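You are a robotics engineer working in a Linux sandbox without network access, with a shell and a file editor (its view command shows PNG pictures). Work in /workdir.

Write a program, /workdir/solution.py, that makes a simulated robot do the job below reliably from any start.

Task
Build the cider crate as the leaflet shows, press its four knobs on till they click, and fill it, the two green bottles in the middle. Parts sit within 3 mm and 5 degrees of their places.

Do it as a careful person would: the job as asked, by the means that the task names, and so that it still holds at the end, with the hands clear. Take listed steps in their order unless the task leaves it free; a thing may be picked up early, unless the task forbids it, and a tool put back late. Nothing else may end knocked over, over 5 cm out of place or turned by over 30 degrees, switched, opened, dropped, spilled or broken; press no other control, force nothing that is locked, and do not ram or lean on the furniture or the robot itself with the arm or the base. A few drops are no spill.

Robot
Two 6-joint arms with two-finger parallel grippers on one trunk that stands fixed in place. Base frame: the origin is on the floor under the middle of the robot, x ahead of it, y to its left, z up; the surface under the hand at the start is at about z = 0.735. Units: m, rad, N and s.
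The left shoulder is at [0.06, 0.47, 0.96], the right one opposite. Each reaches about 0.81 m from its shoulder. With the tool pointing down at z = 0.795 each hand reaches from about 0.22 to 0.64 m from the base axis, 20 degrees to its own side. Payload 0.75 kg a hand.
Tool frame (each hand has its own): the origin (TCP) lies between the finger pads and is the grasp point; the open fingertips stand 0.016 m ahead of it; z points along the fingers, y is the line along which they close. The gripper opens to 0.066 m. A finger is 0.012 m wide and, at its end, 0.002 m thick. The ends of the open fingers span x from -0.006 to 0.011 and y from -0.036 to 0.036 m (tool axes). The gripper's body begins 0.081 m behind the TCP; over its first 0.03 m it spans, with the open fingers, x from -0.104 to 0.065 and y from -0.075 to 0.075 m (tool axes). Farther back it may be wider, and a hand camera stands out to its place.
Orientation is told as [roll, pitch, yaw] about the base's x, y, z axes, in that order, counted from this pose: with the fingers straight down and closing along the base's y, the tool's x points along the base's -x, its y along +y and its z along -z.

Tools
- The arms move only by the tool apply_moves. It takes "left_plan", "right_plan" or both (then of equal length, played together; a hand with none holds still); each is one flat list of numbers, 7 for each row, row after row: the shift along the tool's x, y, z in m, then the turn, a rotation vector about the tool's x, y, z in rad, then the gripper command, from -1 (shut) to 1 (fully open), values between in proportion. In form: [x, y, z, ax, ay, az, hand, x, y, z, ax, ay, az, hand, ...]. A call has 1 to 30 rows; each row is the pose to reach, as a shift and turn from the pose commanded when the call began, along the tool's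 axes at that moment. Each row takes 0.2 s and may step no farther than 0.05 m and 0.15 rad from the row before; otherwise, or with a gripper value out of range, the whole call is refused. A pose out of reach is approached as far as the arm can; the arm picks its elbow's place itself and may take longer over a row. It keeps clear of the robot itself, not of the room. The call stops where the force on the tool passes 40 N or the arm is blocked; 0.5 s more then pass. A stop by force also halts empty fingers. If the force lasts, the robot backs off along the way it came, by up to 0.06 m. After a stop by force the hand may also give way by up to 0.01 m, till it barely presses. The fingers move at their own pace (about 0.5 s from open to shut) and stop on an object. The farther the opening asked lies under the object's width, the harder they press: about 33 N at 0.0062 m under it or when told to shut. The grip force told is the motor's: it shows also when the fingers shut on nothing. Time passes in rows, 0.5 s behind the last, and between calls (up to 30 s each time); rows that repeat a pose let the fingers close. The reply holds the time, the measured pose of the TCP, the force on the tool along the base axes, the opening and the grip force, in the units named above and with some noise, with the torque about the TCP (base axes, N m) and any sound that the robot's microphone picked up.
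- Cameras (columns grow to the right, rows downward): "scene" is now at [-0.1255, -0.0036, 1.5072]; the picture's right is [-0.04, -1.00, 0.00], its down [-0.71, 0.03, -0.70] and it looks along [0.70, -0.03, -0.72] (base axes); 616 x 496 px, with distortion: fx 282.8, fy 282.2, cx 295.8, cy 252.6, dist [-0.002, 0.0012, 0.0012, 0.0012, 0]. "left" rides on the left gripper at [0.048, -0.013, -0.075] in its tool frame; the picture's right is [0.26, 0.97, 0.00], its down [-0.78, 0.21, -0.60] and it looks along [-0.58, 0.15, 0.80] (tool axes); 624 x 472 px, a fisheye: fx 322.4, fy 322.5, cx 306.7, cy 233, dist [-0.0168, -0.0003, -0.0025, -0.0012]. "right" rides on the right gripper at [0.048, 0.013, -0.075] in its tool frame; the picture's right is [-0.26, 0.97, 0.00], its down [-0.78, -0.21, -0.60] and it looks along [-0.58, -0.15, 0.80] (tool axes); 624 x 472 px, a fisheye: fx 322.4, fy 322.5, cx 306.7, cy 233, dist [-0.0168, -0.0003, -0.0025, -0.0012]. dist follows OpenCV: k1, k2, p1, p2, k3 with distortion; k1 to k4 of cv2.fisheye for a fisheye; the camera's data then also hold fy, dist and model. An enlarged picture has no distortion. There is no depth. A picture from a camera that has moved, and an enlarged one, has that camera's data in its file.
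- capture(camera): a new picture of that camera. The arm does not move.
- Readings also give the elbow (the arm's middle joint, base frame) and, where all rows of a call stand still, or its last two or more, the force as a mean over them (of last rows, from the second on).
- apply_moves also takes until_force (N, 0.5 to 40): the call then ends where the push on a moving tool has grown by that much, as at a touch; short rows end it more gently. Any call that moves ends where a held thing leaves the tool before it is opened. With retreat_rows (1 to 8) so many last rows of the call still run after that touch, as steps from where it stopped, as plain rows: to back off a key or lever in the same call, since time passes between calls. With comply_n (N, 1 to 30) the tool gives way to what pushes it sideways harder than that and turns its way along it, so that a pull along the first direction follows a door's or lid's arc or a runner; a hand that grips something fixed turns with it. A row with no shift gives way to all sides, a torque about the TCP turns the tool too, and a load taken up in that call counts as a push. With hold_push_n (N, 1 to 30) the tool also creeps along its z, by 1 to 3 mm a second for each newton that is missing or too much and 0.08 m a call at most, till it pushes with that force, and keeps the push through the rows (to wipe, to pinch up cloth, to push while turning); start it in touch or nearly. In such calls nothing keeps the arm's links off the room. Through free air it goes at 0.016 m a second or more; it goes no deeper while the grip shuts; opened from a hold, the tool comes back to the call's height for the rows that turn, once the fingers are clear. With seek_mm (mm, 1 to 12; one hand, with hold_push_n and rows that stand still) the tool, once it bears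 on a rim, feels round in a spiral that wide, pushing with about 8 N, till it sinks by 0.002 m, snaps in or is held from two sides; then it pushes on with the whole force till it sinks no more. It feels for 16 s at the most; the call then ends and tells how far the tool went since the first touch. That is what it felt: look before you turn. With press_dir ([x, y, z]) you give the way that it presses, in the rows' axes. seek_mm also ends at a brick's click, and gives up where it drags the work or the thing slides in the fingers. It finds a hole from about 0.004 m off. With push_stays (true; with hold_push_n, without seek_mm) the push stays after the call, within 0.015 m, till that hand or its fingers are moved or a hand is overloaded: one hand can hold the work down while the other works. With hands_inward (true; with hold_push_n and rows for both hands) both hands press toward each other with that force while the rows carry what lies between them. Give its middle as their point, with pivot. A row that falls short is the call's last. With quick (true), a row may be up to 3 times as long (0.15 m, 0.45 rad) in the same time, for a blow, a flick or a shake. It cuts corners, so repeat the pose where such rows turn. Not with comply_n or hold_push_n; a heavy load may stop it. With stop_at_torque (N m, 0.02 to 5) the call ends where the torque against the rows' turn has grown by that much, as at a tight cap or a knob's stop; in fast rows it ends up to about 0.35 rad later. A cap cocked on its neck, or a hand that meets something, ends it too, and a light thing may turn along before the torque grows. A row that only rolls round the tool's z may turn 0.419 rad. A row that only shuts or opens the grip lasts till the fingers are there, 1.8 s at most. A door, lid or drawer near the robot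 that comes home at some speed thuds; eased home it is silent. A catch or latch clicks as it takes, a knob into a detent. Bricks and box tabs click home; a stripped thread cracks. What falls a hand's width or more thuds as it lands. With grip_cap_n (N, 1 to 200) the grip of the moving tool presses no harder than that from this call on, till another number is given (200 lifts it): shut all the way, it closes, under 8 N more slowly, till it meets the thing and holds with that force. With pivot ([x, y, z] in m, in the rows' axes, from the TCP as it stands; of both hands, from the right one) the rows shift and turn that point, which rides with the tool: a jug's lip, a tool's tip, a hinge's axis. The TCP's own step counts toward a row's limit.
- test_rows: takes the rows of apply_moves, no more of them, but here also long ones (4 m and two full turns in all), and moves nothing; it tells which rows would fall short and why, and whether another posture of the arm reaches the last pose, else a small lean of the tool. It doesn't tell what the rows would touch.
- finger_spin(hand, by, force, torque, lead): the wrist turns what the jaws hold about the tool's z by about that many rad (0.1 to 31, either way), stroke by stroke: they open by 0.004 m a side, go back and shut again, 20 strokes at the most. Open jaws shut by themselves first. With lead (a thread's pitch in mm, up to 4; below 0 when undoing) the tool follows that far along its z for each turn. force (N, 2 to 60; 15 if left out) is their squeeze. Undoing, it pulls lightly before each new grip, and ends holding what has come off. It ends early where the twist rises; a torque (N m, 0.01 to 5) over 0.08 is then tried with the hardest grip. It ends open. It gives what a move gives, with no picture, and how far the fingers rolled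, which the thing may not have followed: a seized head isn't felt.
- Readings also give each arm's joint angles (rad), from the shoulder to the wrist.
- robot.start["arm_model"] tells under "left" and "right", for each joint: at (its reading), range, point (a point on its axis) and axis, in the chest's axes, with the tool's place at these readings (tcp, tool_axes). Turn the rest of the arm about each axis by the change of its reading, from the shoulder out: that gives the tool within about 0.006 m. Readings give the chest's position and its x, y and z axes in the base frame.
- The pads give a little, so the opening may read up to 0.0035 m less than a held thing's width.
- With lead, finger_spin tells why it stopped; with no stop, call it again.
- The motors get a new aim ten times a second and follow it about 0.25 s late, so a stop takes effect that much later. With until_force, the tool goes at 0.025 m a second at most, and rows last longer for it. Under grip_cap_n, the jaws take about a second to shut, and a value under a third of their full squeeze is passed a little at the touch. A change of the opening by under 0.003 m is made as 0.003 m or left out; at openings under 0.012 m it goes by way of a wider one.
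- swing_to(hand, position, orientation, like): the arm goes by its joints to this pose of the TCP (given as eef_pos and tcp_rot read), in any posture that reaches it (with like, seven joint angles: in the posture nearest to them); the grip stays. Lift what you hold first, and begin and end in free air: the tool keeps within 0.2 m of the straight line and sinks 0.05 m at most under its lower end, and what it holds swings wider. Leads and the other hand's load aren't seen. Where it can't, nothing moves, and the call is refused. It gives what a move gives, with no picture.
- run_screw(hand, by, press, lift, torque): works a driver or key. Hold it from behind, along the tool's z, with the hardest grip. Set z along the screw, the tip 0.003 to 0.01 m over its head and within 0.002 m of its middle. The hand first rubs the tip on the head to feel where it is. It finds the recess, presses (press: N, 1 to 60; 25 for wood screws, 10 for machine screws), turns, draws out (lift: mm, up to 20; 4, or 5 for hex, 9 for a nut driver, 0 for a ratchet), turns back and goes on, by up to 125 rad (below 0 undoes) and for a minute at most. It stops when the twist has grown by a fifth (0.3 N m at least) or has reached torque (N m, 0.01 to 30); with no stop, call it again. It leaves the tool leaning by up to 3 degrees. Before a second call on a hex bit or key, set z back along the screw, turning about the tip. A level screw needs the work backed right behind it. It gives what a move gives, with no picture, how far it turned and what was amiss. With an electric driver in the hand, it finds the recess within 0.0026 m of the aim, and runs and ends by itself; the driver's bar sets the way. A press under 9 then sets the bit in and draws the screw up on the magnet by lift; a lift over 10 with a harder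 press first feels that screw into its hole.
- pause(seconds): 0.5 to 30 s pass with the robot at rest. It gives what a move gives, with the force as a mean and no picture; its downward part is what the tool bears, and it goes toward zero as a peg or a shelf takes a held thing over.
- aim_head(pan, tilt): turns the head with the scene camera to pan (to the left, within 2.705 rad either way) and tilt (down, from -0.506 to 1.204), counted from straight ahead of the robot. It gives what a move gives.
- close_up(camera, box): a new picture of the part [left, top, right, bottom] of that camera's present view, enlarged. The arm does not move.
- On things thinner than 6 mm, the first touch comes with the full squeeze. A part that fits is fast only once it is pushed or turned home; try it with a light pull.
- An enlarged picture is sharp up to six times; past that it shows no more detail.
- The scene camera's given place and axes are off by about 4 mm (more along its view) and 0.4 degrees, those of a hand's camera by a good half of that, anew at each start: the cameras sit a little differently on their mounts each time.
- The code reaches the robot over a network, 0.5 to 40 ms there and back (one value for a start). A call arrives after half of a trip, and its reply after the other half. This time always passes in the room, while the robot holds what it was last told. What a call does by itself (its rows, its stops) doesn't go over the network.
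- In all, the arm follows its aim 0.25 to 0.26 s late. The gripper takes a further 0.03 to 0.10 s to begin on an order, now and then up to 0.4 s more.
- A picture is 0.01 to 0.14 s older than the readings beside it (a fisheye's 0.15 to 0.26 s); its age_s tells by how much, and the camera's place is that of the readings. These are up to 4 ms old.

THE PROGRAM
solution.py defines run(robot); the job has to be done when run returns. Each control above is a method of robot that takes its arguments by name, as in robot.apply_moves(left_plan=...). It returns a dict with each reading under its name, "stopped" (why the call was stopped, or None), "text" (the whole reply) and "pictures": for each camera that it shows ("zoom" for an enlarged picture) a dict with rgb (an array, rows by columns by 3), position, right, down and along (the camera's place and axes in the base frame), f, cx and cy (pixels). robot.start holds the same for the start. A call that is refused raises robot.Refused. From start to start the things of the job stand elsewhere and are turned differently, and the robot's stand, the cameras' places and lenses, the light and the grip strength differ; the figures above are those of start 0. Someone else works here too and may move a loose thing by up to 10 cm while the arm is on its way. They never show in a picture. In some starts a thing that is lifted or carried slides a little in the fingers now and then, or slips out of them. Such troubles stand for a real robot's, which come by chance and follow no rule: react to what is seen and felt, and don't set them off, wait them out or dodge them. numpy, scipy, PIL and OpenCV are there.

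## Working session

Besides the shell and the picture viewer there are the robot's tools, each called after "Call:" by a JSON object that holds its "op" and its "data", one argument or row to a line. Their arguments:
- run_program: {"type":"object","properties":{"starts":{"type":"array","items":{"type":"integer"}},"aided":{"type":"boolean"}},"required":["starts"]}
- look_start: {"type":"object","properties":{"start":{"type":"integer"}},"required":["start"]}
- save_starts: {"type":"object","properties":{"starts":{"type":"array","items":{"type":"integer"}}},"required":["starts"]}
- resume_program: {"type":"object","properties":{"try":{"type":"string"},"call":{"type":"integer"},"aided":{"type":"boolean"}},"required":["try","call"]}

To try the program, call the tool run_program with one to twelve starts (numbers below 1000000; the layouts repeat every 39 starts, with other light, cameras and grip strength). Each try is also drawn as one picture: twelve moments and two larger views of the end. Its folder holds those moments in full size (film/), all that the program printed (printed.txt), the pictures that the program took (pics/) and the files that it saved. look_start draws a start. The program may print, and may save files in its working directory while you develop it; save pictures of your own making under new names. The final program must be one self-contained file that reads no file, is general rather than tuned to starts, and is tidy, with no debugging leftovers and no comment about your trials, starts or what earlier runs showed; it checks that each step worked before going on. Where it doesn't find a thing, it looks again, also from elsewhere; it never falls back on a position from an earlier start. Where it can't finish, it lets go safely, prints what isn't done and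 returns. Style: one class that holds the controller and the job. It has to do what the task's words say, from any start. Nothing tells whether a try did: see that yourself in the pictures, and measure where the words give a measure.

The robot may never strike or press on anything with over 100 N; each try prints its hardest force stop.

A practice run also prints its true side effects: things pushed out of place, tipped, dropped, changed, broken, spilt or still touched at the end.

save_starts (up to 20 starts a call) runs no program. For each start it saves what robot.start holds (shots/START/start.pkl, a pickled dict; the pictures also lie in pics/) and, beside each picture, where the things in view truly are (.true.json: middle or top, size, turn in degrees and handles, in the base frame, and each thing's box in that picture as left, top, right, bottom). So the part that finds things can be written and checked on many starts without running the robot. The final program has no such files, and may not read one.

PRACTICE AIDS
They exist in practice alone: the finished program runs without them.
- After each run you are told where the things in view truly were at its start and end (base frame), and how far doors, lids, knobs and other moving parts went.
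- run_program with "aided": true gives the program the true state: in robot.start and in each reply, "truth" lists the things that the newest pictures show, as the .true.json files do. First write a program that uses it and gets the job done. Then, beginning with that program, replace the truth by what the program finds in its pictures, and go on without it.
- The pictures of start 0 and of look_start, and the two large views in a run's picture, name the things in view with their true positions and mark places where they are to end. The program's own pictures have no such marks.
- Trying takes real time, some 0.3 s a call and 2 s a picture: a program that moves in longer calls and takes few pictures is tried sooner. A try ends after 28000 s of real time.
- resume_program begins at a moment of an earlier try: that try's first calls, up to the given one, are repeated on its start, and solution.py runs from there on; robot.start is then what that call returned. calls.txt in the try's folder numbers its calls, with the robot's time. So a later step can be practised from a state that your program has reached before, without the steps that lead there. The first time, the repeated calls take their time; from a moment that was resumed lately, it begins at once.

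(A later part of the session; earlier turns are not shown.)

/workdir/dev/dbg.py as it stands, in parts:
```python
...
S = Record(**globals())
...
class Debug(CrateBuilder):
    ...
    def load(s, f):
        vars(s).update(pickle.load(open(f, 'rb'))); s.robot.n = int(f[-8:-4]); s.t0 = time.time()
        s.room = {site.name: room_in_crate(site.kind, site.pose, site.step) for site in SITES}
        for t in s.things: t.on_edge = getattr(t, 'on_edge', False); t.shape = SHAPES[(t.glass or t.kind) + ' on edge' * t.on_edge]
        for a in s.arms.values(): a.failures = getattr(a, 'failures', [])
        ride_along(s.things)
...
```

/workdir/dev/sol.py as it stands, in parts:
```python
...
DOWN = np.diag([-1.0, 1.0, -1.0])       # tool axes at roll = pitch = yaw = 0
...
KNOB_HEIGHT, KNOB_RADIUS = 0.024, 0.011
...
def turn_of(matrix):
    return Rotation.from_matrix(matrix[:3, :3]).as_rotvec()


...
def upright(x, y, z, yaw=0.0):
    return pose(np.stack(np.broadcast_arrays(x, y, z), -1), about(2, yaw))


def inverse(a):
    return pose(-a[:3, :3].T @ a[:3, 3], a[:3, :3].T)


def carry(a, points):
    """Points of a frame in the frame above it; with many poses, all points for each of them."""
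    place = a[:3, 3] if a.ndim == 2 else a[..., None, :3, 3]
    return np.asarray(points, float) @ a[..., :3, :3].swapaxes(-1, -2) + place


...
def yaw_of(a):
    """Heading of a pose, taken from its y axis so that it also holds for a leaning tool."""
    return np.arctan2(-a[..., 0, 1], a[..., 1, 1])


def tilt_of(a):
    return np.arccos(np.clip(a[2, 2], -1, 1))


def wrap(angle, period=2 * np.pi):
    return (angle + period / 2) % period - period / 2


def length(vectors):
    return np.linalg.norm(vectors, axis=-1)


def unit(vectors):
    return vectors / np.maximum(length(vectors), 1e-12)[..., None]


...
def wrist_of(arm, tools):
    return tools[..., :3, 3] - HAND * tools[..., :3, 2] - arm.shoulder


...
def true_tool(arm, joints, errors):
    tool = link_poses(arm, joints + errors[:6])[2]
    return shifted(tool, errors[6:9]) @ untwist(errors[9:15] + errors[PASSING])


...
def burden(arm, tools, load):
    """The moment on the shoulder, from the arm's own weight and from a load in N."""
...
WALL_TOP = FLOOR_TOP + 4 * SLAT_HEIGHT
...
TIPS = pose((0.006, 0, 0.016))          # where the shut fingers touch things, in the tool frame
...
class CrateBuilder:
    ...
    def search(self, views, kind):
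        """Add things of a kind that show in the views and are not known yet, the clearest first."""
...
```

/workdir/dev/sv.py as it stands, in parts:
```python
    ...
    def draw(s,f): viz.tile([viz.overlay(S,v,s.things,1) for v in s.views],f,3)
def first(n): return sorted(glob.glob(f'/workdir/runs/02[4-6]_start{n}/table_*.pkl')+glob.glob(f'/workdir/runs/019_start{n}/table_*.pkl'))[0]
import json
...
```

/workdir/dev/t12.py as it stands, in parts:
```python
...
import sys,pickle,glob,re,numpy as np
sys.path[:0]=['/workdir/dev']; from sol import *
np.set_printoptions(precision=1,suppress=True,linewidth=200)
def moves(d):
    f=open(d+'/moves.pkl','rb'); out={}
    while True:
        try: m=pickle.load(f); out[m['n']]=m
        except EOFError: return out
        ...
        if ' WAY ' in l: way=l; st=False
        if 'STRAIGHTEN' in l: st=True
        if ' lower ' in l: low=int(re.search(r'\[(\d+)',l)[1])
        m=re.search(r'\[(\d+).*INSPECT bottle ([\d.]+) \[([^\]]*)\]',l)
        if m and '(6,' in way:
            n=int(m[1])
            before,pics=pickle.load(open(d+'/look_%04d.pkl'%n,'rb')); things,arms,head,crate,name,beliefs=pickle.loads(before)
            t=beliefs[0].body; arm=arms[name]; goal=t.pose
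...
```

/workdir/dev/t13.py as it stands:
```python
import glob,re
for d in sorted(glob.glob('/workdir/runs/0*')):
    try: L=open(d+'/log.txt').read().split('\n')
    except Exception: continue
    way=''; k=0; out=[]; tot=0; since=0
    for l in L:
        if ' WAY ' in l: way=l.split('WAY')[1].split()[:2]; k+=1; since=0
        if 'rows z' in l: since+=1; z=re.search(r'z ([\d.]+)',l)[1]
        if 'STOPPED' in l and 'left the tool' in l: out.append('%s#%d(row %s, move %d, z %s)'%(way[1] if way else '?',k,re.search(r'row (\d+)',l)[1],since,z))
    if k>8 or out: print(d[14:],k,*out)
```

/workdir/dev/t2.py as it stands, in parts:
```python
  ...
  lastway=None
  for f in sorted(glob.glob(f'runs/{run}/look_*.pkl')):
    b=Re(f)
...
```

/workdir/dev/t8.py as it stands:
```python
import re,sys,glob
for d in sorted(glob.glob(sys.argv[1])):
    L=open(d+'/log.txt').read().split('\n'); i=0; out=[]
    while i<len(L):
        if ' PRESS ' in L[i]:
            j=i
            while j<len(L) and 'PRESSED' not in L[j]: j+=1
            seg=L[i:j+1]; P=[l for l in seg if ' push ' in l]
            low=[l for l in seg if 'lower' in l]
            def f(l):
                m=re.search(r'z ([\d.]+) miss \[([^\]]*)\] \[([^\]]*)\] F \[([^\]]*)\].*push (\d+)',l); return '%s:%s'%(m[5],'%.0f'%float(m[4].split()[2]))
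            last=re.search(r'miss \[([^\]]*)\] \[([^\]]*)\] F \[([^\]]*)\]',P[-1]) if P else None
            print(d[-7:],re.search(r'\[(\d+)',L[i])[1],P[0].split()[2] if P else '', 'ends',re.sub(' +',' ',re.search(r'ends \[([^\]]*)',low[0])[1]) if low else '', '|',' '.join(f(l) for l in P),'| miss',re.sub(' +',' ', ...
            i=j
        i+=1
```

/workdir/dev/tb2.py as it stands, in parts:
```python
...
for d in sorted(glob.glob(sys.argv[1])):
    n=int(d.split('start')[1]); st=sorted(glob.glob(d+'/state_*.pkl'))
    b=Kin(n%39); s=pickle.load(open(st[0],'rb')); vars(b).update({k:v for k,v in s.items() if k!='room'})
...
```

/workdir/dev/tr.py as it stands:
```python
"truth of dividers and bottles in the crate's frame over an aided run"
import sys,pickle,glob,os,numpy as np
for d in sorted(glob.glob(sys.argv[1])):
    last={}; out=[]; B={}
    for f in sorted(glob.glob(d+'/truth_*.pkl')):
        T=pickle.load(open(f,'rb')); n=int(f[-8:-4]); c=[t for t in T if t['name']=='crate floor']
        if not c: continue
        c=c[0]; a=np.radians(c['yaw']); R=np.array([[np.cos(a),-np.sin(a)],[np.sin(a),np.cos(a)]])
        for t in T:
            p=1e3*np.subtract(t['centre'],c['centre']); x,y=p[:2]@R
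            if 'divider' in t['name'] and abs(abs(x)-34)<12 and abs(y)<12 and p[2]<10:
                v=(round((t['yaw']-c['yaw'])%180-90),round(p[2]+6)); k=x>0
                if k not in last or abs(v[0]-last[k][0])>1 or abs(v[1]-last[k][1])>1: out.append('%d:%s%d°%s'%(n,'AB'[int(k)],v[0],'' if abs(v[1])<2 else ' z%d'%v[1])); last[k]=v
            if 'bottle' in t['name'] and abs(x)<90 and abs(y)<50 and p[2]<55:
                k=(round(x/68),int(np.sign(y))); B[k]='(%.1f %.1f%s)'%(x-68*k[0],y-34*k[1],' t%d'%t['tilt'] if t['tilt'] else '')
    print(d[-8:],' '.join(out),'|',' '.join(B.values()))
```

```bash
cd /workdir; python dev/tr.py 'runs/037_*' | cut -c1-200; python dev/t10.py 'runs/037_*'; python dev/t12.py 'runs/037_*'; python dev/t13.py | grep 037; grep -h "STOPPED" runs/037_start12[38]/log.txt | cut -c1-200
```

```text
start111 117:A1° 151:B0° 656:A3° | (0.7 0.4) (-0.6 -1.4) (-0.7 -1.0) (-1.2 0.5) (0.8 -1.0)
start117 137:B-1° 167:A1° | (0.6 0.0) (-0.6 -0.2) (-0.4 1.2) (-0.6 1.0) (-0.6 -0.8)
start118 131:B0° 164:A0° | (-0.1 -2.3) (0.4 0.8) (-1.4 -0.5) (0.1 2.3) (-2.2 -0.9)
start120 121:B0° 151:A0° 824:B-2° 949:B1° 968:B3° | (1.3 0.2) (-1.1 0.7) (-0.9 1.3) (-1.7 0.4) (-1.3 -0.2)
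start122 105:B0° 137:A0° 929:B-3° | (1.0 0.0) (0.5 -0.9) (-0.2 -0.4) (0.6 -1.0) (0.5 2.6)
start123 69:B0° 100:A0° | (0.0 1.0) (-1.0 -1.0) (0.0 -1.0) (0.0 -1.0) (-2.0 -1.0)
start124 136:A-1° 166:B0° 770:A1° | (1.0 0.0) (1.0 0.0) (1.0 0.0) (-1.0 -1.0) (2.0 -2.0)
start126 68:B0° 97:A1° 875:B2° | (1.0 -0.0) (-2.0 2.0) (-1.0 -0.0) (0.0 2.0) (-1.0 2.0)
start128 109:A0° 141:B0° | (-0.4 0.8) (-0.6 -1.0) (2.6 0.2) (-0.6 -1.2) (0.6 -1.0)
start129 125:A-1° 155:B0° 784:A2° 820:B6° 939:B-1° | (0.0 -1.0) (-1.0 1.0) (2.0 2.0) (-1.0 2.0) (3.0 -1.0)
start130 87:A1° 121:B1° 843:B-2° 949:B0° | (1.6 -0.2) (0.4 1.0) (-0.4 1.0) (0.4 1.2) (0.6 0.2)
start131 127:A-1° 156:B-1° 923:B3° 975:A5° | (-0.4 0.8) (2.4 0.2) (1.4 0.0) (0.6 1.2) (0.6 1.0)
start111 679:0.8/1.6(0.7) 751:0.5/1.2(1.1) 884:1.4/1.2(0.2) 942:1.1/1.3(0.2) 983:0.7/0.8(0.8)
start117 777:0.7/1.2(0.6) 828:0.8/1.3(1.5) 868:0.6/1.2(0.7) 904:0.7/1.2(0.6) 934:1.4/1.0(1.0)
start118 661:1.6/2.3(2.0) 698:1.1/1.2(1.1) 737:0.5/2.4(1.9) 767:1.6/2.7(1.1) 806:1.8/1.9(0.1) 824:2.2/2.8(0.7) 842:1.6/2.4(0.8)
start120 643:1.2/1.3(0.7) 729:0.8/1.6(0.9) 763:0.9/1.8(0.9) 877:0.6/1.3(0.7) 929:1.9/1.6(0.4) 949:2.0/2.5(0.5) 968:0.9/1.4(0.5)
start122 687:1.4/0.6(1.9) 719:1.6/0.6(1.3) 751:1.2/1.1(1.6) 818:2.0/0.6(1.4) 837:2.8/2.5(1.0) 854:2.2/2.0(1.5) 874:3.4/2.6(0.9) 913:1.8/1.6(0.5) 929:1.4/2.6(1.3) 961:1.0/1.1(0.2)
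start123 714:1.0/1.0(0.1) 749:0.8/1.4(1.1) 784:0.6/1.0(0.4) 823:0.7/1.0(1.7) 894:1.5/2.2(1.0)
start124 695:2.9/2.8(0.1) 708:3.3/3.6(0.4) 721:2.6/3.2(0.7) 736:0.6/1.0(0.4) 808:2.7/3.2(0.5) 824:2.6/3.2(0.6) 837:1.6/1.0(0.6) 878:0.9/1.4(0.9) 949:1.9/2.0(0.3) 967:1.3/2.8(1.5) 1002:1.0/1.0(0.9)
start126 698:1.2/1.0(0.9) 731:1.7/2.8(1.2) 765:2.4/2.8(0.6) 779:0.5/1.0(0.7) 912:1.6/2.0(0.9) 994:1.1/2.2(1.2)
start128 740:0.8/1.2(0.7) 780:1.6/2.7(1.3) 816:2.5/3.4(0.9) 835:1.1/1.3(0.7) 890:0.9/1.2(0.5) 930:1.5/0.9(0.6)
start129 749:1.4/1.0(0.6) 784:1.3/1.4(1.8) 848:1.7/2.8(1.2) 883:4.0/5.0(1.5) 901:1.4/2.2(0.9) 939:4.6/4.5(1.2) 960:3.6/3.6(0.4) 978:3.1/3.2(0.6) 994:2.4/3.2(1.2)
start130 788:0.7/0.6(0.3) 825:3.4/4.1(1.0) 843:2.1/3.3(1.5) 857:4.3/3.6(1.9) 871:0.7/1.1(1.8) 910:2.2/1.4(1.5) 928:3.7/3.0(0.7) 949:2.0/1.6(1.3) 970:3.4/2.6(1.3) 1003:0.6/1.3(1.6) 1038:1.3/0.6(1.5) 1072:0.2/1.1(0.9)
start131 697:1.1/2.4(1.3) 769:2.0/2.4(0.7) 782:0.6/1.4(0.8) 825:1.2/1.3(0.9) 904:2.7/3.1(1.4) 923:1.0/1.2(0.5) 957:2.5/2.8(1.0) 975:1.2/0.9(0.6)
91 [1.90638026 2.16100454 1.0451117  0.65073247] 0
first 84
 measured,prev(3),last(3),relaxed(3),tilt(2),Fz,lean
 mean [ 0.4  0.3 -0.   0.   3.1  1.  -0.   0.8  0.9  0.2  0.7 -0.4  0.5  3.  27.4] 
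 sd   [ 1.2  1.1  0.8  0.6  1.7  1.3  0.8  1.   1.4  1.1  1.   8.1  2.9  3.2 17.3]
   prev resid sd [1.3 1.2] mean [0.4 0.2]
   last resid sd [1.3 0.9] mean [-0.6  0.3]
   relaxed resid sd [1.4 1. ] mean [-0.5  0.1]
   radial fit [-0.01, 0.37, -0.03, -0.0, 0.11] 1.0376729382953702
   tang fit [-0.2, 0.88, 0.0, 0.29] 0.898778508725363
straighten 33
 measured,prev(3),last(3),relaxed(3),tilt(2),Fz,lean
 mean [-0.   0.8 -0.2 -0.1  3.5  0.6  0.   1.  -0.   0.7  0.8 -9.4 -2.7 -3.9 30.4] 
 sd   [ 1.5  1.4  0.9  0.7  0.9  0.8  1.1  0.6  1.3  1.4  0.4 13.6  6.5  3.6 17. ]
   prev resid sd [1.6 1.6] mean [0.2 0.9]
   last resid sd [1.3 1.2] mean [-0.6  0.8]
   relaxed resid sd [1.1 0.8] mean [0.  0.1]
   radial fit [-0.16, 0.67, 0.02, -0.04, 1.13] 1.1040150124603143
   tang fit [0.06, 0.63, -0.02, 0.74] 1.201288298513473
037_start111 29 bottle#24(row 9, move 5, z 175.4) bottle#27(row 6, move 4, z 162.4)
037_start117 30 short#9(row 6, move 5, z 21.7) bottle#26(row 6, move 4, z 163.5)
037_start118 24
037_start120 27 short#8(row 6, move 4, z 18.1) bottle#26(row 6, move 4, z 162.3)
037_start122 30
037_start123 28 short#4(row 6, move 5, z 21.7)
037_start124 29
037_start126 33 short#12(row 6, move 7, z 21.6) bottle#27(row 9, move 4, z 161.6)
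037_start128 28 short#10(row 6, move 5, z 47.4) bottle#26(row 6, move 4, z 162.4)
037_start129 28
037_start130 31
037_start131 28 short#6(row 6, move 5, z 19.9) short#12(row 6, move 5, z 20.6)
   !! call 110 apply_moves STOPPED stopped in row 6 (left hand): the held thing left the tool; the commanded pose is now the measured one
   !! call 589 apply_moves STOPPED stopped in row 3 (right hand): the force on the tool passed its limit at 40 N (the readings are from after the stop); the commanded pose is now the measured one
   !! call 281 apply_moves STOPPED stopped in row 6 (left hand): the held thing left the tool; the commanded pose is now the measured one
   !! call 555 apply_moves STOPPED stopped in row 2 (right hand): the force on the tool passed its limit at 44 N (the readings are from after the stop); the commanded pose is now the measured one
   !! call 843 apply_moves STOPPED stopped in row 6 (right hand): the held thing left the tool; the commanded pose is now the measured one
```

```bash
cd /workdir; grep -E "TROUBLE|SURVEY|WAY|INSPECT b" runs/037_start126/log.txt | sed -E 's/ +/ /g; s/ tilt 0.0//g; s/ 0.7350//g; s/ yaw//g; s/head \[[^]]*\]//' | cut -c1-200 | tail -32; python dev/t8.py 'runs/037_*' | grep -v "| 8:[0-9]* \(13:[0-9]* \)\?|" | cut -c1-200
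```

```text
[559 920s] WAY right knob (5, -0.11, -0.076) cost 0.4 lean 0 (0.3721 -0.5303 0.0) (0.3118 -0.7616 0.8211 -0.7)
[593 966s] WAY right bottle - RELAY cost 3.3 lean 0 (0.5446 -0.3262 0.0) (0.3900 -0.3750 -0.0)
[612 991s] INSPECT bottle 0.74 [ 1.7 -1.5 0. ] [-0. 0. -0.]
[612 991s] WAY right knob (5, -0.11, 0.076) cost 0.5 lean 12 (0.5818 -0.3978 -0.0) (0.3135 -0.6091 0.8211 74.2)
[645 1035s] TROUBLE RuntimeError('a knob does not click') 
[654 1044s] SURVEY  new [] gone [] moved [] missing []
[663 1055s] WAY right bottle (6, 0.068, -0.034) cost 0.0 lean 0 (0.4934 -0.4853 -0.0) (0.4897 -0.7203 0.7491 -120.4)
[698 1102s] INSPECT bottle 0.42 [-0.4 -1.1 0.4] [0. 0. 0.]
[698 1102s] WAY right bottle (6, 0.068, 0.034) cost 0.0 lean 10 (0.5538 -0.2399 -0.0) (0.4892 -0.6515 0.7491 -0.3)
[731 1148s] INSPECT bottle 0.58 [ 1.5 -0.9 0.2] [ 0. -0.1 -0.1]
[731 1148s] WAY right bottle (6, 0, -0.034) cost 0.0 lean 0 (0.3924 -0.3766 -0.0) (0.4209 -0.7192 0.7491 -0.3)
[765 1191s] INSPECT bottle 0.79 [ 1.9 -1.4 0.3] [-0.1 0.1 -0.1]
[779 1206s] INSPECT bottle 0.21 [ 0.4 -0.3 0.4] [-0.1 0. 0.1]
[779 1206s] WAY right bottle (6, 0, 0.034) cost 2.5 lean 38 (0.6501 -0.2445 0.0) (0.4211 -0.6511 0.7491 -90.3)
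[816 1260s] TROUBLE RuntimeError('a bottle is not where it was put') 
[825 1270s] SURVEY  new [] gone [] moved [] missing []
[825 1270s] WAY right bottle (6, -0.068, -0.034) cost 0.0 lean 10 (0.5882 -0.4911 -0.0) (0.3533 -0.7189 0.7491 14.7)
[859 1317s] INSPECT bottle 0.65 [-0.9 -1.7 0.3] [-0.1 0.2 -0. ]
[875 1334s] INSPECT bottle 0.39 [1. 0.7 0.2] [-0.1 0.2 0. ]
[875 1334s] WAY right bottle (6, -0.068, 0.034) cost 5.3 lean 45 (0.7289 -0.3534 0.7349 -0.0) (0.3530 -0.6508 0.7492 -75.3)
[912 1392s] INSPECT bottle 0.56 [ 1.2 -1.1 0.5] [ 0. -0. -0.]
[912 1392s] WAY right bottle (6, 0, 0.034) cost 0.0 lean 0 (0.4209 -0.6511 0.7492 -90.3) (0.4209 -0.6511 0.7492 -0.3)
[919 1402s] TROUBLE RuntimeError('the fingers closed to 0.0000 m on a bottle') 
[928 1412s] SURVEY  new [] gone [] moved [] missing []
[928 1412s] WAY right bottle (6, 0, 0.034) cost 0.0 lean 0 (0.4232 -0.6532 0.7491 -90.3 tilt 0.1) (0.4216 -0.6512 0.7492 -90.3)
[935 1422s] TROUBLE RuntimeError('the fingers closed to 0.0000 m on a bottle') 
[944 1430s] SURVEY  new [] gone [] moved [] missing []
[944 1430s] WAY right bottle (6, 0, 0.034) cost 0.0 lean 0 (0.4217 -0.6519 0.7491 -90.3) (0.4216 -0.6512 0.7492 -90.3)
[951 1440s] TROUBLE RuntimeError('the fingers closed to 0.0000 m on a bottle') 
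[960 1448s] SURVEY  new [('bottle', '(0.6474 -0.2444 0.0)')] gone [] moved [] missing []
[960 1448s] WAY right bottle (6, 0, 0.034) cost 2.4 lean 38 (0.6474 -0.2444 0.0) (0.4200 -0.6506 0.7492 -105.2)
[994 1499s] INSPECT bottle 0.37 [0.9 0.6 0.3] [-0. -0. -0.]
tart111 522 r ends 0.4 0.3 2.3 | 8:9 13:14 18:20 22:23 26:30 | miss -2. -3. -2. F  5.2 4. 30.2  
tart111 544 l ends  0.8 -0.1 1.7 | 8:11 13:17 18:21 22:25 26:29 30:35 | miss -2.2 3. -2.  F  12.8 -13.2 35.   
tart117 576 l ends -0.2 -0.2 1.7 | 8:11 13:16 18:22 22:27 26:33 | miss -1. 2.3 -2.1 F  15.7 -10.2 32.7  
tart117 601 l ends  0.8 -0.3 0.7 | 8:13 13:18 18:21 | miss -0.7 1.1 -1.4 F  2.8 -2.6 21.2  snap
tart118 480 r ends 2.5 1.2 2.9 | 8:11 13:14 18:20 22:25 26:29 | miss -2.2 -3.2 -1.5 F 12.1 10.8 28.9  snap
tart118 521 r ends  1.1 -1.3 1.9 | 8:11 13:16 18:23 22:30 26:29 | miss -0.4 -1.5 -1.2 F  2.5 -0.3 29.3  
tart120 496 r ends -0.4 0.9 2.  | 8:14 13:18 18:21 | miss -2.9 -3. -2.3 F  2.9 1.7 21.4  snap
tart122 644 r ends 0.4 0.2 2.  | 8:12 13:14 18:18 22:21 | miss -1.9 0.5 -1.7 F  6.3 -0.7 21.   snap
tart123 530 r ends  0.7 -1.1 2.3 | 8:11 13:14 18:20 22:27 26:29 | miss -0.5 1.5 -2.3 F  2.5 -4.2 29.3  
tart123 552 r ends -0.1 -0. 0.6 | 8:12 13:17 18:23 22:25 26:28 30:32 | miss -1.8 0.6 -1.5 F  7.7 -1.7 32.4  
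tart123 575 r ends -0.1 -0.3 1.  | 8:11 13:19 18:20 22:25 26:29 30:32 | miss -2.1 0. -1.1 F  2. -1.2 31.9 STOP snap
tart123 643 r ends 0.5 0.2 1.8 | 8:13 13:19 18:21 | miss -0.1 0.7 -1.8 F -0.1 -4.2 21.2  snap
tart126 582 r ends  0.3 -0.5 0.8 | 8:13 13:17 18:21 22:23 | miss -0.9 -0.6 -1.8 F  1.4 -0.5 23.3  snap
tart126 633 r ends 0.7 0.4 2.1 | 8:13 13:18 18:23 22:25 26:30 | miss -2.4 -0.5 -1.4 F  6.2 2.6 29.9  
tart128 486 l ends 0.4 0.7 1.2 | 8:14 13:16 18:22 | miss -0.2 1.5 -1.1 F  3. -3.4 22.4  snap
tart128 542 r ends  2.4 -0.8 2.7 | 8:12 13:19 18:26 22:29 26:33 | miss -1.8 -3.1 -1.3 F 13.5 11.1 33.4 STOP snap
tart129 589  ends  0.3 -0. -0.  |  | miss  F   snap
tart129 619 r ends 0.1 1.1 1.2 | 8:15 13:18 18:22 22:27 26:30 | miss -1.6 -0.7 -1.1 F  5.1 2.1 30.5  
tart129 641 r ends  0.3 -0.5 -0.2 | 8:16 13:19 18:24 | miss -0.1 -0.8 -1.  F  4.6 5.9 24.4  snap
tart130 583 l ends -0.1 -0.3 1.8 | 8:11 13:13 18:17 22:26 | miss -0.1 0.7 -1.4 F  7.8 -8.1 26.   snap
tart130 704 r ends  0.4 -0.1 1.6 | 8:15 13:17 18:26 22:31 26:34 | miss -0.4 -0.9 -1.9 F  8.9 7.1 33.9  snap
tart131 556 r ends 0.8 2. 2.3 | 8:12 13:19 18:24 22:28 26:34 | miss -3.5 -3.2 -2.3 F  6.3 3.4 34.1  
tart131 578 l ends 0.3 0. 1.8 | 8:14 13:20 18:24 22:28 | miss -2.3 2.5 -2.3 F  6.6 -3.5 28.3  snap
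tart131 612 r ends -0.6 0. 1.8 | 8:12 13:21 18:22 22:27 26:30 | miss -0.1 -1.6 -2.1 F -3.7 0.2 30.5  snap
```

```bash
cd /workdir; cat > dev/t15.py <<'E'
"knob presses: geometry against outcome"
import sys,pickle,glob,re,numpy as np
sys.path[:0]=['/workdir/dev']; from sol import *
np.set_printoptions(precision=1,suppress=True,linewidth=200)
def moves(d):
    f=open(d+'/moves.pkl','rb'); out={}
    while True:
        try: m=pickle.load(f); out[m['n']]=m
        except EOFError: return out
R=[]
for d in sorted(sum([glob.glob(a) for a in sys.argv[1:]],[])):
    L=open(d+'/log.txt').read().split('\n'); M=moves(d); i=0; looks=sorted(int(f[-8:-4]) for f in glob.glob(d+'/look_*.pkl'))
    for i,l in enumerate(L):
        if ' PRESS ' not in l: continue
        j=next(k for k in range(i,len(L)) if 'PRESSED' in L[k]); seg=L[i:j+1]; site=eval(re.search(r'\(.*\)',l)[0])
        P=[(int(re.search(r'\[(\d+)',x)[1]),int(x.split()[-1])) for x in seg if ' push ' in x]
        low=[int(re.search(r'\[(\d+)',x)[1]) for x in seg if ' lower ' in x]
        if not P: continue
        n=int(re.search(r'\[(\d+)',L[j])[1]); 
        try: S=pickle.load(open(d+'/state_%04d.pkl'%min(k for k in [int(f[-8:-4]) for f in glob.glob(d+'/state_*.pkl')] if k>=n and k<=n),'rb'))
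        except ValueError:
            k=min(int(f[-8:-4]) for f in glob.glob(d+'/table_*.pkl') if int(f[-8:-4])>=n); things,arms,head,crate=pickle.loads(pickle.load(open(d+'/table_%04d.pkl'%k,'rb'))[0]); S=dict(things=things,arms=arms,crate=crate)
        arm=S['arms'][M[low[0]]['arm']]; top=carry(S['crate'].pose,(site[1],site[2],WALL_TOP+KNOB_HEIGHT))
        T0,T1=[true_tool(arm,M[k]['q'],arm.errors) for k in (low[0],P[-1][0])]
        ax=upright(0,0,0,yaw_of(T0))[:3,:3]@DOWN; lean=np.degrees(np.arctan2(-(T0[:3,2]@ax[:,0]),-T0[2,2]))
        e0,e1=[1e3*((T@TIPS)[:3,3]-top)@ax for T in (T0,T1)]
        ok='True' in L[j]; out=length(wrist_of(arm,T0))
        R.append((P[-1][1]+10*(not ok),'%s %4d %s push %2d %s lean %3.0f wrist %.2f start %s end %s roll %4.0f dturn %s'%(d[-3:],low[0],arm.name[0],P[-1][1],'ok' if ok else 'NO',lean,out,e0,e1,np.degrees(M[low[0]]['q'][5]),1e3*turn_of(inverse(T0)@T1))))
R.sort()
for k,(a,s) in enumerate(R):
    if a>13 or k%4==0: print(re.sub(r'\[ +','[',re.sub('  +',' ',s)))
E
python dev/t15.py 'runs/036_*' 'runs/037_*'
```

```text
100 464 l push 8 ok lean -0 wrist 0.43 start [0.1 0.2 0.5] end [0.3 0.6 1.5] roll -19 dturn [1. 1.9 -2. ]
105 539 r push 8 ok lean -0 wrist 0.45 start [-0.5 -0.1 -0.9] end [-0.5 0.2 0.4] roll 84 dturn [-4. -0.9 0.1]
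111 575 l push 8 ok lean 30 wrist 0.55 start [-2.1 -0.5 -1.7] end [-0.7 0.3 0.1] roll -71 dturn [7. 24.7 -32.5]
112 588 r push 8 ok lean 30 wrist 0.55 start [-1. -1.3 -2.8] end [0.9 -1.8 -1.2] roll 30 dturn [-3.6 13.1 17.7]
118 583 r push 8 ok lean 10 wrist 0.45 start [-0.5 -0.3 -2.1] end [0.7 0.6 -0.9] roll -89 dturn [-1.4 16.9 -16. ]
123 680 r push 8 ok lean -0 wrist 0.30 start [-0.2 0.5 -0.7] end [-0.4 -0. 0.4] roll 84 dturn [3. -0.1 4. ]
128 588 r push 8 ok lean 10 wrist 0.51 start [-0.9 0.2 -1.7] end [0.5 -0.8 -0.4] roll 78 dturn [1. 16. 15.9]
131 492 l push 8 ok lean 0 wrist 0.54 start [-0.5 -0.6 -1.1] end [-0.7 -1.3 0.3] roll 96 dturn [5. 2. 2.]
t86 450 l push 8 ok lean -1 wrist 0.53 start [-0.3 0.9 -0.8] end [-1.2 0.8 0.4] roll -18 dturn [8.1 -1.6 -0.3]
t88 615 r push 8 ok lean -0 wrist 0.53 start [-1.6 -1.3 -2.1] end [-0.5 -1.6 0.3] roll -9 dturn [-0.2 3. -0.1]
100 357 l push 13 ok lean 10 wrist 0.54 start [0. 0.3 -1.2] end [1.4 0.4 -0.1] roll 51 dturn [-3.3 14.1 7.2]
109 530 l push 13 ok lean 0 wrist 0.45 start [-0. -0.3 -0.3] end [-0. 0.2 0.6] roll -58 dturn [-7.3 -0.4 -4.1]
111 494 l push 13 ok lean 0 wrist 0.37 start [0.5 -1.7 -0.8] end [0.2 -1.3 0.3] roll -56 dturn [1.1 1. -0. ]
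117 709 r push 13 ok lean -0 wrist 0.45 start [0.5 0.7 -2. ] end [0.1 0.5 -0.4] roll 93 dturn [0.1 5. 8.1]
120 566 r push 13 ok lean 0 wrist 0.46 start [-0.2 0.3 -1. ] end [0.6 0.2 1.2] roll -40 dturn [-2.4 4.8 -0. ]
126 525 r push 13 ok lean 10 wrist 0.54 start [0.5 0.4 -1.8] end [1.1 0.3 -0.2] roll 45 dturn [-5.4 7.2 8.7]
131 527 l push 13 ok lean -0 wrist 0.39 start [0. 0.8 -1. ] end [0. 1.7 0.5] roll -57 dturn [-2. -2. 1.]
t82 640 r push 13 ok lean -0 wrist 0.54 start [0.8 0.7 -1.3] end [1.3 0.2 -0. ] roll 70 dturn [1. -3. -2.1]
101 464 l push 18 ok lean 0 wrist 0.53 start [-1.7 -1.5 -3.7] end [-0. -0.3 0.1] roll -33 dturn [-8.2 8.8 2.8]
115 630 r push 18 ok lean -0 wrist 0.47 start [0.9 0.1 -1.1] end [1. 1.6 1.2] roll -90 dturn [-8.6 17.3 -17.5]
117 608 l push 18 ok lean 10 wrist 0.56 start [-0.8 0.1 -0.7] end [0.5 0.4 0.7] roll -15 dturn [11.3 12.4 -16.1]
120 502 r push 18 ok lean 30 wrist 0.53 start [-0.4 0.9 -2. ] end [4.1 0.9 0.4] roll 2 dturn [-2.7 23.8 2.8]
123 649 r push 18 ok lean 10 wrist 0.37 start [0.4 0.4 -1.8] end [1.4 0.1 -0.1] roll 90 dturn [-0.6 21.3 27.4]
124 604 r push 8 NO lean 31 wrist 0.54 start [-0.8 -0.7 -18.5] end [6.6 -1.2 -8.3] roll -24 dturn [1.7 34.5 -15.8]
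128 495 l push 18 ok lean 0 wrist 0.39 start [-0.4 0.7 -1.2] end [-0.2 2.1 -0.1] roll -55 dturn [0. -4. -1.9]
128 530 r push 8 NO lean 31 wrist 0.53 start [-1.1 -0.4 -18.4] end [8.8 -0.8 -5.6] roll 10 dturn [1.2 51.1 3.5]
129 648 r push 18 ok lean 0 wrist 0.44 start [-0.5 -0.3 0.2] end [-0.7 -1. 1.2] roll 95 dturn [-0.3 9.9 12.1]
t80 542 l push 18 ok lean 30 wrist 0.55 start [-1. 0.4 -3.1] end [3. 1.3 -0.9] roll -51 dturn [27.1 60.3 -76.6]
t88 540 l push 18 ok lean 0 wrist 0.50 start [0.1 -0.8 -1.5] end [0. -0.7 0.5] roll -45 dturn [7. 4.9 -7.1]
t96 598 r push 18 ok lean 0 wrist 0.40 start [-0.5 -0.5 -0.1] end [-0.1 0.8 1.7] roll -79 dturn [-2. 2. -2.1]
122 650 r push 22 ok lean 10 wrist 0.32 start [-0.5 0. -2. ] end [1.2 1.2 -0.4] roll -57 dturn [0.1 14.1 -16.8]
126 588 r push 22 ok lean -0 wrist 0.40 start [-0.5 0.1 -0.8] end [-0.9 -1. 1. ] roll 23 dturn [7.1 1.8 -2.9]
130 594 l push 22 ok lean -0 wrist 0.49 start [0.1 -0.3 -1.8] end [0.3 0.3 -0.4] roll -41 dturn [2.9 2.1 -2. ]
131 585 l push 22 ok lean 30 wrist 0.55 start [-0.3 0.1 -1.8] end [3.5 1. 0.6] roll -55 dturn [35.4 66.1 -82.2]
118 486 r push 26 ok lean 31 wrist 0.53 start [-2.6 -0.9 -2.9] end [1.7 -1.7 -1.3] roll -5 dturn [7.1 21.9 -3.9]
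128 549 r push 26 ok lean 30 wrist 0.55 start [-2.2 -1.3 -2.7] end [1.4 -2.7 -1.3] roll 55 dturn [-39.4 72.8 104.4]
130 710 r push 26 ok lean 10 wrist 0.45 start [-0.4 -0. -1.6] end [0.8 -0.5 0.1] roll 88 dturn [-4. 59. 64.8]
131 618 r push 26 ok lean 10 wrist 0.51 start [-0.4 0.4 -1.8] end [1.7 1. 0. ] roll -72 dturn [13.1 64. -57.6]
t96 652 r push 26 ok lean -0 wrist 0.31 start [-0.1 -0.1 -0.6] end [0.9 0.2 1.5] roll -30 dturn [2. 2.9 -4. ]
123 582 r push 30 ok lean 10 wrist 0.52 start [-0.1 -0.3 -1. ] end [2. -1.2 0.1] roll 3 dturn [-5.8 12.2 10.8]
111 528 r push 26 NO lean 30 wrist 0.56 start [-0.5 0.1 -2.3] end [3.3 -0.9 -0.3] roll 40 dturn [-23.5 48.1 67.8]
117 585 l push 26 NO lean 20 wrist 0.54 start [0.2 -0.2 -1.7] end [2.3 1. 0.3] roll -58 dturn [42.6 79.4 -91.7]
118 527 r push 26 NO lean 10 wrist 0.55 start [-0.8 -1.5 -1.9] end [0.8 -2.3 -0.9] roll 59 dturn [-22. 49. 35.]
123 536 r push 26 NO lean 10 wrist 0.54 start [-1.1 0.7 -2.3] end [1.3 0.7 -0.1] roll 69 dturn [-15.8 51.2 30.9]
126 639 r push 26 NO lean 10 wrist 0.30 start [-0.8 -0.1 -2.1] end [1.8 0.9 -0.8] roll -92 dturn [-1.9 33. -41.5]
129 625 r push 26 NO lean 10 wrist 0.43 start [-0.1 1.1 -1.2] end [2.1 0.9 -0.3] roll 76 dturn [-9. 39.2 50.2]
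131 562 r push 26 NO lean 30 wrist 0.55 start [-1.3 1.7 -2.3] end [4. 0.5 0.1] roll 53 dturn [-26.5 64.5 85. ]
t80 519 r push 26 NO lean 30 wrist 0.54 start [-0.6 -0.1 -3. ] end [2.3 -1.3 -2.2] roll 6 dturn [-5.4 19.1 15.5]
t82 554 r push 26 NO lean 30 wrist 0.55 start [-1.3 2.1 -3.8] end [2.4 1.8 -0.7] roll 39 dturn [-31.3 50.6 75.7]
t82 578 l push 26 NO lean 20 wrist 0.56 start [-1.8 -2. -4.8] end [6.7 -1.6 0.9] roll -25 dturn [28.6 53.5 -38.2]
t86 426 l push 26 NO lean 10 wrist 0.51 start [-1.3 -0.5 -1.8] end [1.5 -0.1 -0.6] roll -55 dturn [21.8 54. -43.2]
t96 630 r push 26 NO lean 10 wrist 0.30 start [0.5 0.3 -1.5] end [2.3 -0.8 0.2] roll 90 dturn [3.2 26.2 33.4]
111 551 l push 30 NO lean 20 wrist 0.56 start [-0.7 0.3 -1.7] end [3.2 1. 0.3] roll -22 dturn [29.5 31.5 -37.2]
123 559 r push 30 NO lean 10 wrist 0.52 start [0.1 -0. -0.6] end [2.2 0.3 0.8] roll -31 dturn [15.4 18.3 -14.1]
```

```bash
cd /workdir; ls runs/037_start131/film; python - <<'E'
import json,glob
for f in glob.glob('/workdir/shots/0/pics/*scene*.true.json')+glob.glob('/workdir/shots/0/*.true.json'):
    d=json.load(open(f)); print(f, type(d), list(d)[:10] if isinstance(d,dict) else len(d))
    if isinstance(d,dict):
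        for k,v in d.items():
            print(k, json.dumps(v)[:600])
E
dev/lg 037_start124 596 612 'crate|^$' 170
```

```text
00_0s.png
01_71s.png
02_111s.png
03_157s.png
04_257s.png
05_368s.png
06_504s.png
07_702s.png
08_963s.png
09_1126s.png
10_1315s.png
11_1486s.png
/workdir/shots/0/pics/000_scene.true.json <class 'dict'> ['time_s', 'things']
time_s 0.0
things [{"name": "crate floor", "centre": [0.517, 0.026, 0.785], "size": [0.25, 0.18, 0.1], "yaw": -96.0, "tilt": 0, "foot_top_z": [0.735, 0.835], "box": [238, 239, 314, 299]}, {"name": "short slat", "centre": [0.532, 0.208, 0.744], "size": [0.178, 0.022, 0.018], "yaw": 0.0, "tilt": 0, "foot_top_z": [0.735, 0.753], "box": [220, 255, 232, 294]}, {"name": "long slat", "centre": [0.273, 0.27, 0.744], "size": [0.246, 0.022, 0.018], "yaw": -93.0, "tilt": 0, "foot_top_z": [0.735, 0.753], "box": [149, 335, 236, 347]}, {"name": "short slat", "centre": [0.516, 0.261, 0.744], "size": [0.178, 0.022, 0.018], "ya
[596 953s] r 1 rows z 118.4 miss [-0.3 0.9 0.2] [2.5 -0.6 -2.6] F [-6.6 -6.4 1.3] open 20.3
[597 954s] r 1 rows z 111.0 miss [1.9 1.8 3.7] [2.4 -7. 4.4] F [1.1 -0.1 5.3] open 20.3
[597 954s] lower 11 calls, ends [2.1 2.1 2.3] [-4.1 0. 38.2]
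[598 955s] r 1 ROWS z 110.0 miss [-0.1 -0.1 -1.1] [-3.8 3.7 0.6] F [-8.6 -9.2 1.4] open 20.3
[600 958s] r 5 rows z 152.5 miss [-1.3 -1.7 -6.5] [-12.1 11.3 0.8] F [3. 2.7 -6.4] open 36.4
[600 958s] PLACED knob True
[600 958s] PRESS (5, -0.11, 0.076)
[601 960s] r 4 rows z 146.4 miss [1.5 -0.1 -2.6] [-5.2 -0.8 0.8] F [6.3 7. 1.6] open 36.4
[603 960s] look r hand [-0.1 0.1 0.1] [1.2 0.1 -0.9] 35/49 0.68 all 2678/2932
[604 961s] r 1 rows z 145.3 miss [0.8 0.2 7.4] [10. -7.9 -5.9] F [2.6 1.6 2.8] open 0.0
[604 961s] lower 1 calls, ends [1. 0.3 18.5] [10. -7.9 -5.9]
[605 963s] r 1 ROWS z 135.2 miss [-3.1 -6.1 -10.1] [-34.7 9.1 12.6] F [0.6 1.2 4.1] open 0.0 push 8
[606 964s] r 3 rows z 171.8 miss [0.4 -2.1 1.5] [3.1 -1. -2.3] F [0.4 1.4 -5.7] open 0.0
[606 964s] PRESSED False
[606 964s] TROUBLE RuntimeError('a knob does not click') 
[611 969s] r 5 rows z 221.0 miss [0.2 0.2 -2.3] [-0.9 1.6 2.2] F [3.1 3.4 -5.6] open 14.0
```

View /workdir/runs/037_start131/film.png

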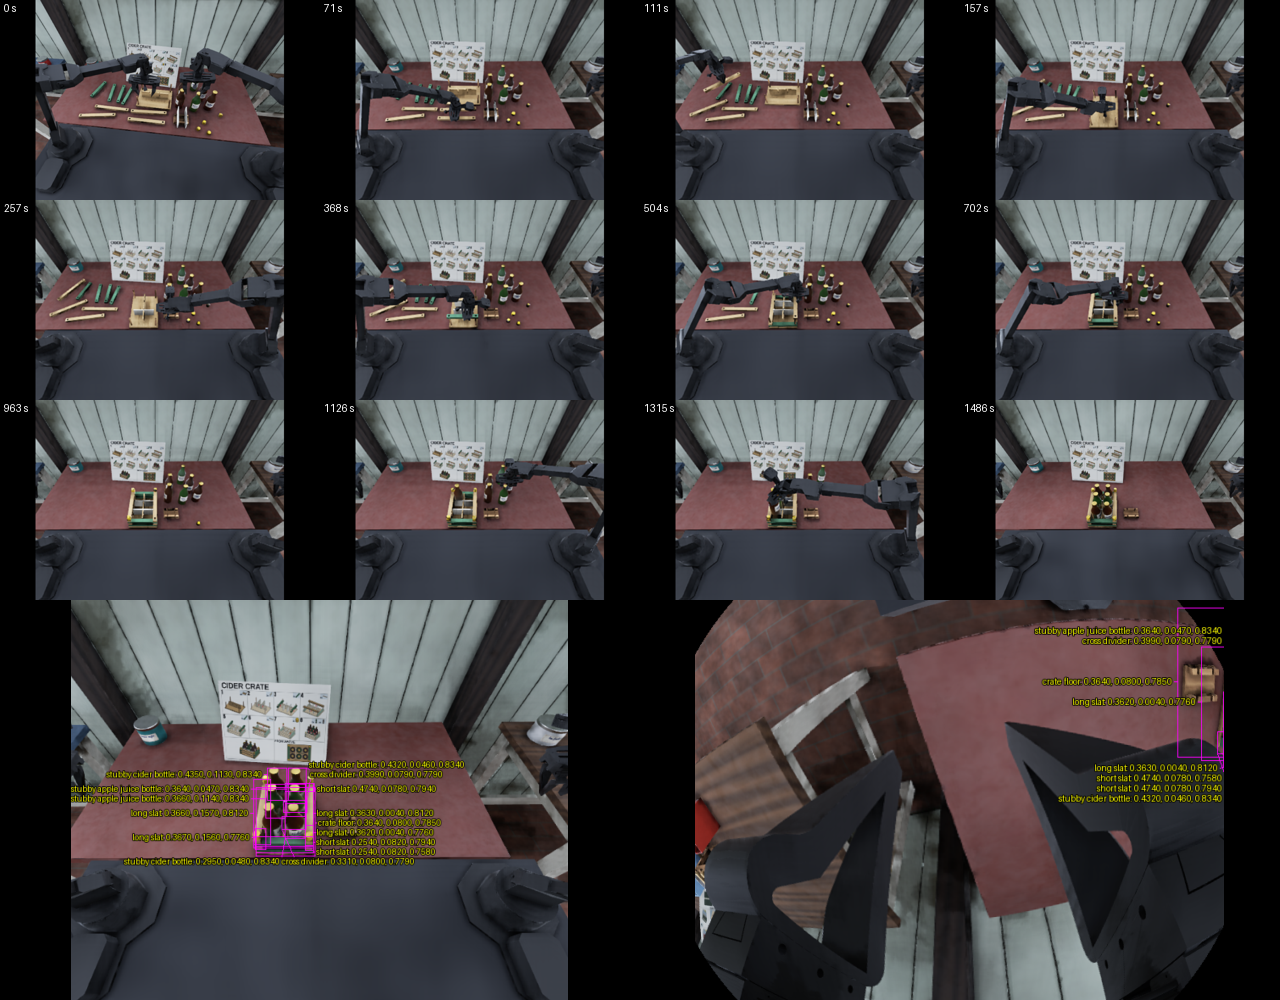

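```bash
cd /workdir; cat > dev/t16.py <<'E'
"path of a bottle's base through a straighten, by the readings (radial, tangential, up; tilt)"
import sys,pickle,glob,re,numpy as np
sys.path[:0]=['/workdir/dev']; from sol import *
np.set_printoptions(precision=0,suppress=True,linewidth=200)
def moves(d):
    f=open(d+'/moves.pkl','rb'); out={}
    while True:
        try: m=pickle.load(f); out[m['n']]=m
        except EOFError: return out
for d in sorted(sum([glob.glob(a) for a in sys.argv[1:]],[])):
    L=open(d+'/log.txt').read().split('\n'); M=moves(d); st=None
    for l in L:
        if 'STRAIGHTEN' in l: st=[]
        if ' lower ' in l and st is not None: st.append(int(re.search(r'\[(\d+)',l)[1]))
        m=re.search(r'\[(\d+).*INSPECT bottle ([\d.]+) \[([^\]]*)\]',l)
        if m and st:
            n=int(m[1]); before,pics=pickle.load(open(d+'/look_%04d.pkl'%n,'rb')); things,arms,head,crate,name,beliefs=pickle.loads(before)
            t=beliefs[0].body; arm=arms[name]; goal=t.pose; me=goal[:2,:2]@np.array(m[3].split(),float)[:2]
            u=unit(goal[:2,3]-arm.shoulder[:2]); R=np.array([u,[-u[1],u[0]]]); out=[]
            for k in range(st[0]+1,st[1]+2):
                p=true_tool(arm,M[k]['q'],arm.errors)@t.seat; out.append('%.0f,%.0f,%.0f'%(*(1e3*R@(p-goal)[:2,3]),1e3*(p-goal)[2,3]))
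            T=true_tool(arm,M[st[0]]['q'],arm.errors)
            print(d[-3:],n,name[0],'lean %.0f az %.0f M %.1f'%(180-np.degrees(tilt_of(t.seat)),np.degrees(wrap(yaw_of(T)-np.arctan2(u[1],u[0]))),burden(arm,T,3.9)),' '.join(out).replace('-0','0'),'=> %.1f,%.1f'%tuple(R@me)); st=None
E
python dev/t16.py 'runs/037_*'
```

```text
118 824 r lean 38 az 33 M 8.0 -2,0,0 0,4,9 2,2,8 1,1,6 3,2,6 -1,0,3 1,-2,2 2,2,4 -1,-1,2 0,1,1 0,0,1 => -2.2,-0.2
118 842 r lean 38 az 33 M 8.0 -2,0,0 0,4,10 1,3,8 1,1,6 2,2,5 0,-1,4 1,-1,4 0,-1,3 -1,-1,3 3,1,1 2,1,0 => 1.6,-0.3
120 698 r lean 38 az -5 M 10.1 1,2,0 -3,3,7 3,1,10 3,0,8 2,-1,8 -1,-1,6 -1,-1,5 1,-1,5 -1,0,3 1,0,1 1,0,1 => -0.7,1.2
120 949 r lean 38 az -44 M 8.4 1,0,0 2,-3,13 4,-2,12 0,-3,7 1,0,5 0,-3,4 -2,1,3 1,-1,4 0,1,4 -1,0,3 1,0,2 -1,2,1 => 1.7,1.1
120 968 r lean 38 az -44 M 8.4 2,1,0 3,-4,13 4,-3,11 3,-4,9 0,1,7 1,-3,4 -2,0,1 -2,-1,3 1,1,3 -1,2,2 -1,-1,2 -2,1,1 => -0.6,0.7
122 837 r lean 38 az -35 M 6.5 0,2,0 1,-3,10 3,-2,8 1,-3,7 0,1,7 1,-1,5 -1,-1,5 -1,0,4 -1,-1,4 -1,-1,4 1,0,2 -1,1,1 => -1.9,2.1
122 854 r lean 38 az -35 M 6.4 -2,2,0 0,-3,10 3,-3,10 0,-2,9 1,-2,10 1,-3,7 0,1,5 1,0,5 0,-2,0 -2,0,0 => -2.1,0.7
122 874 r lean 38 az -35 M 6.4 -2,1,0 0,-5,9 1,-3,10 4,-2,8 2,-1,7 0,0,6 -1,-2,4 -1,-2,4 0,2,3 -2,0,3 -1,-2,4 1,2,1 0,3,1 => -0.5,3.4
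122 929 r lean 45 az 31 M 5.0 -2,3,1 3,6,13 4,3,12 1,0,10 3,3,5 1,0,3 2,0,1 2,0,0 => 0.5,-1.3
124 708 l lean 10 az 14 M 9.3 0,3,0 0,0,8 2,0,5 0,0,5 2,0,1 3,0,1 => 3.3,0.3
124 721 l lean 10 az 14 M 9.4 3,0,0 -4,1,8 0,1,7 1,1,4 0,0,1 1,0,1 => 2.5,0.7
124 736 l lean 10 az 14 M 9.4 3,0,0 -2,-1,11 0,1,6 0,2,5 0,2,4 0,0,3 1,0,1 0,0,1 => 0.4,0.4
124 824 l lean 0 az 20 M 8.9 2,0,0 -1,-2,8 0,-1,7 -1,0,3 -2,-1,3 1,-1,4 2,0,0 2,0,0 => 2.4,-0.9
124 837 l lean 0 az 19 M 8.9 3,-1,0 -4,-1,8 1,-1,7 1,-1,2 1,0,1 1,0,1 => 1.2,1.1
124 967 r lean 38 az -14 M 9.8 -2,0,1 -1,-1,7 2,1,8 2,1,8 -1,0,4 4,0,5 -1,-1,2 1,-1,3 0,-1,2 0,-1,1 -1,-1,1 => -0.3,-1.3
126 779 r lean 0 az 34 M 8.1 2,0,0 0,0,10 2,-1,9 1,0,8 0,0,4 1,1,1 1,1,1 => 0.5,-0.0
126 875 r lean 10 az 55 M 6.5 1,-2,0 -1,3,10 2,4,8 0,1,7 1,-1,4 -2,-1,4 0,0,4 0,1,1 0,1,1 => -0.0,1.2
128 671 l lean 10 az -32 M 9.5 2,2,0 0,-1,12 1,-1,7 0,-1,4 0,-1,0 0,-1,0 => -0.6,-1.0
128 835 r lean 45 az 6 M 10.3 1,-3,0 0,1,8 3,0,10 2,0,8 0,1,7 0,-2,4 0,1,4 -1,-1,4 -1,-1,4 -1,-1,5 0,0,2 -1,0,1 => -0.9,0.7
129 713 r lean 52 az -16 M 10.3 0,2,0 2,-3,10 3,-1,10 2,-1,8 0,-2,7 -1,-2,7 -1,0,7 1,0,5 -1,2,4 -2,1,4 -2,-1,4 -1,0,5 0,-1,0 0,-1,0 => -1.4,0.6
129 901 r lean 10 az -24 M 9.5 4,1,1 -4,-1,6 -1,-2,6 0,0,7 4,1,4 -2,0,3 -2,-2,3 3,0,2 1,1,3 0,0,1 0,0,1 => 1.4,-0.3
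129 960 r lean 45 az -45 M 7.9 4,1,1 1,-4,11 3,-4,9 1,-3,8 -1,-3,8 -1,1,6 3,-1,7 0,1,2 -1,-3,3 -2,0,3 0,0,4 1,2,2 -2,6,2 => 0.6,3.6
129 978 r lean 45 az -46 M 7.8 0,3,0 0,-6,10 5,-3,11 1,-3,5 0,-3,5 -3,-1,6 2,-1,8 0,1,4 0,0,1 -2,3,2 => 0.0,3.1
129 994 r lean 45 az -45 M 7.8 1,4,0 2,-4,10 3,-5,10 3,-3,8 0,-2,6 1,-1,5 -1,0,4 -1,-2,1 -3,0,1 => -2.4,0.3
130 843 r lean 30 az -14 M 10.0 3,1,0 -2,-2,5 2,-1,6 -4,-1,5 -1,-1,6 4,1,6 1,-2,3 1,-2,3 -1,1,3 1,-3,1 1,-3,0 => -0.4,-2.1
130 857 r lean 30 az -14 M 9.9 -1,-4,1 2,-1,9 2,-2,7 0,0,6 0,1,3 1,1,1 2,2,1 => 2.4,3.6
130 871 r lean 30 az -14 M 10.0 2,4,1 -1,0,6 0,-2,6 3,0,7 0,-1,3 1,0,2 0,1,1 => -0.2,0.7
130 928 r lean 45 az -50 M 9.5 1,2,0 3,-5,13 5,-4,11 1,-5,8 0,-2,7 2,-5,7 -1,-1,4 -1,0,4 -1,0,3 2,1,2 0,2,1 => -1.5,3.4
130 949 r lean 45 az -50 M 9.5 -1,4,0 1,-4,7 1,-5,7 0,-4,7 1,-3,8 2,1,7 0,1,7 1,-4,6 0,1,4 -1,-1,2 0,-1,5 -1,0,3 1,-2,1 -1,0,1 => -1.9,0.6
130 970 r lean 45 az -50 M 9.4 -2,1,0 2,-3,9 5,-3,11 2,-4,8 -1,-3,6 2,1,6 2,1,6 1,-4,6 -1,1,2 1,-5,4 0,-1,2 2,-2,3 0,0,1 -1,1,1 => -2.4,2.4
131 782 l lean 0 az 18 M 8.8 2,-1,0 -1,2,8 1,1,8 0,0,4 0,1,1 0,1,1 => 0.3,0.5
131 923 r lean 45 az -30 M 10.0 2,2,1 3,-2,14 3,-2,9 2,-2,8 -3,0,4 0,-2,6 -1,1,5 2,0,7 0,1,5 0,0,5 1,1,1 0,1,1 => 0.9,0.5
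131 975 r lean 52 az -36 M 9.3 1,2,1 0,-6,12 4,-3,11 0,0,8 2,-3,7 -2,2,3 2,-1,5 0,-2,4 -3,1,3 0,0,1 -1,1,1 => 0.2,1.2
```

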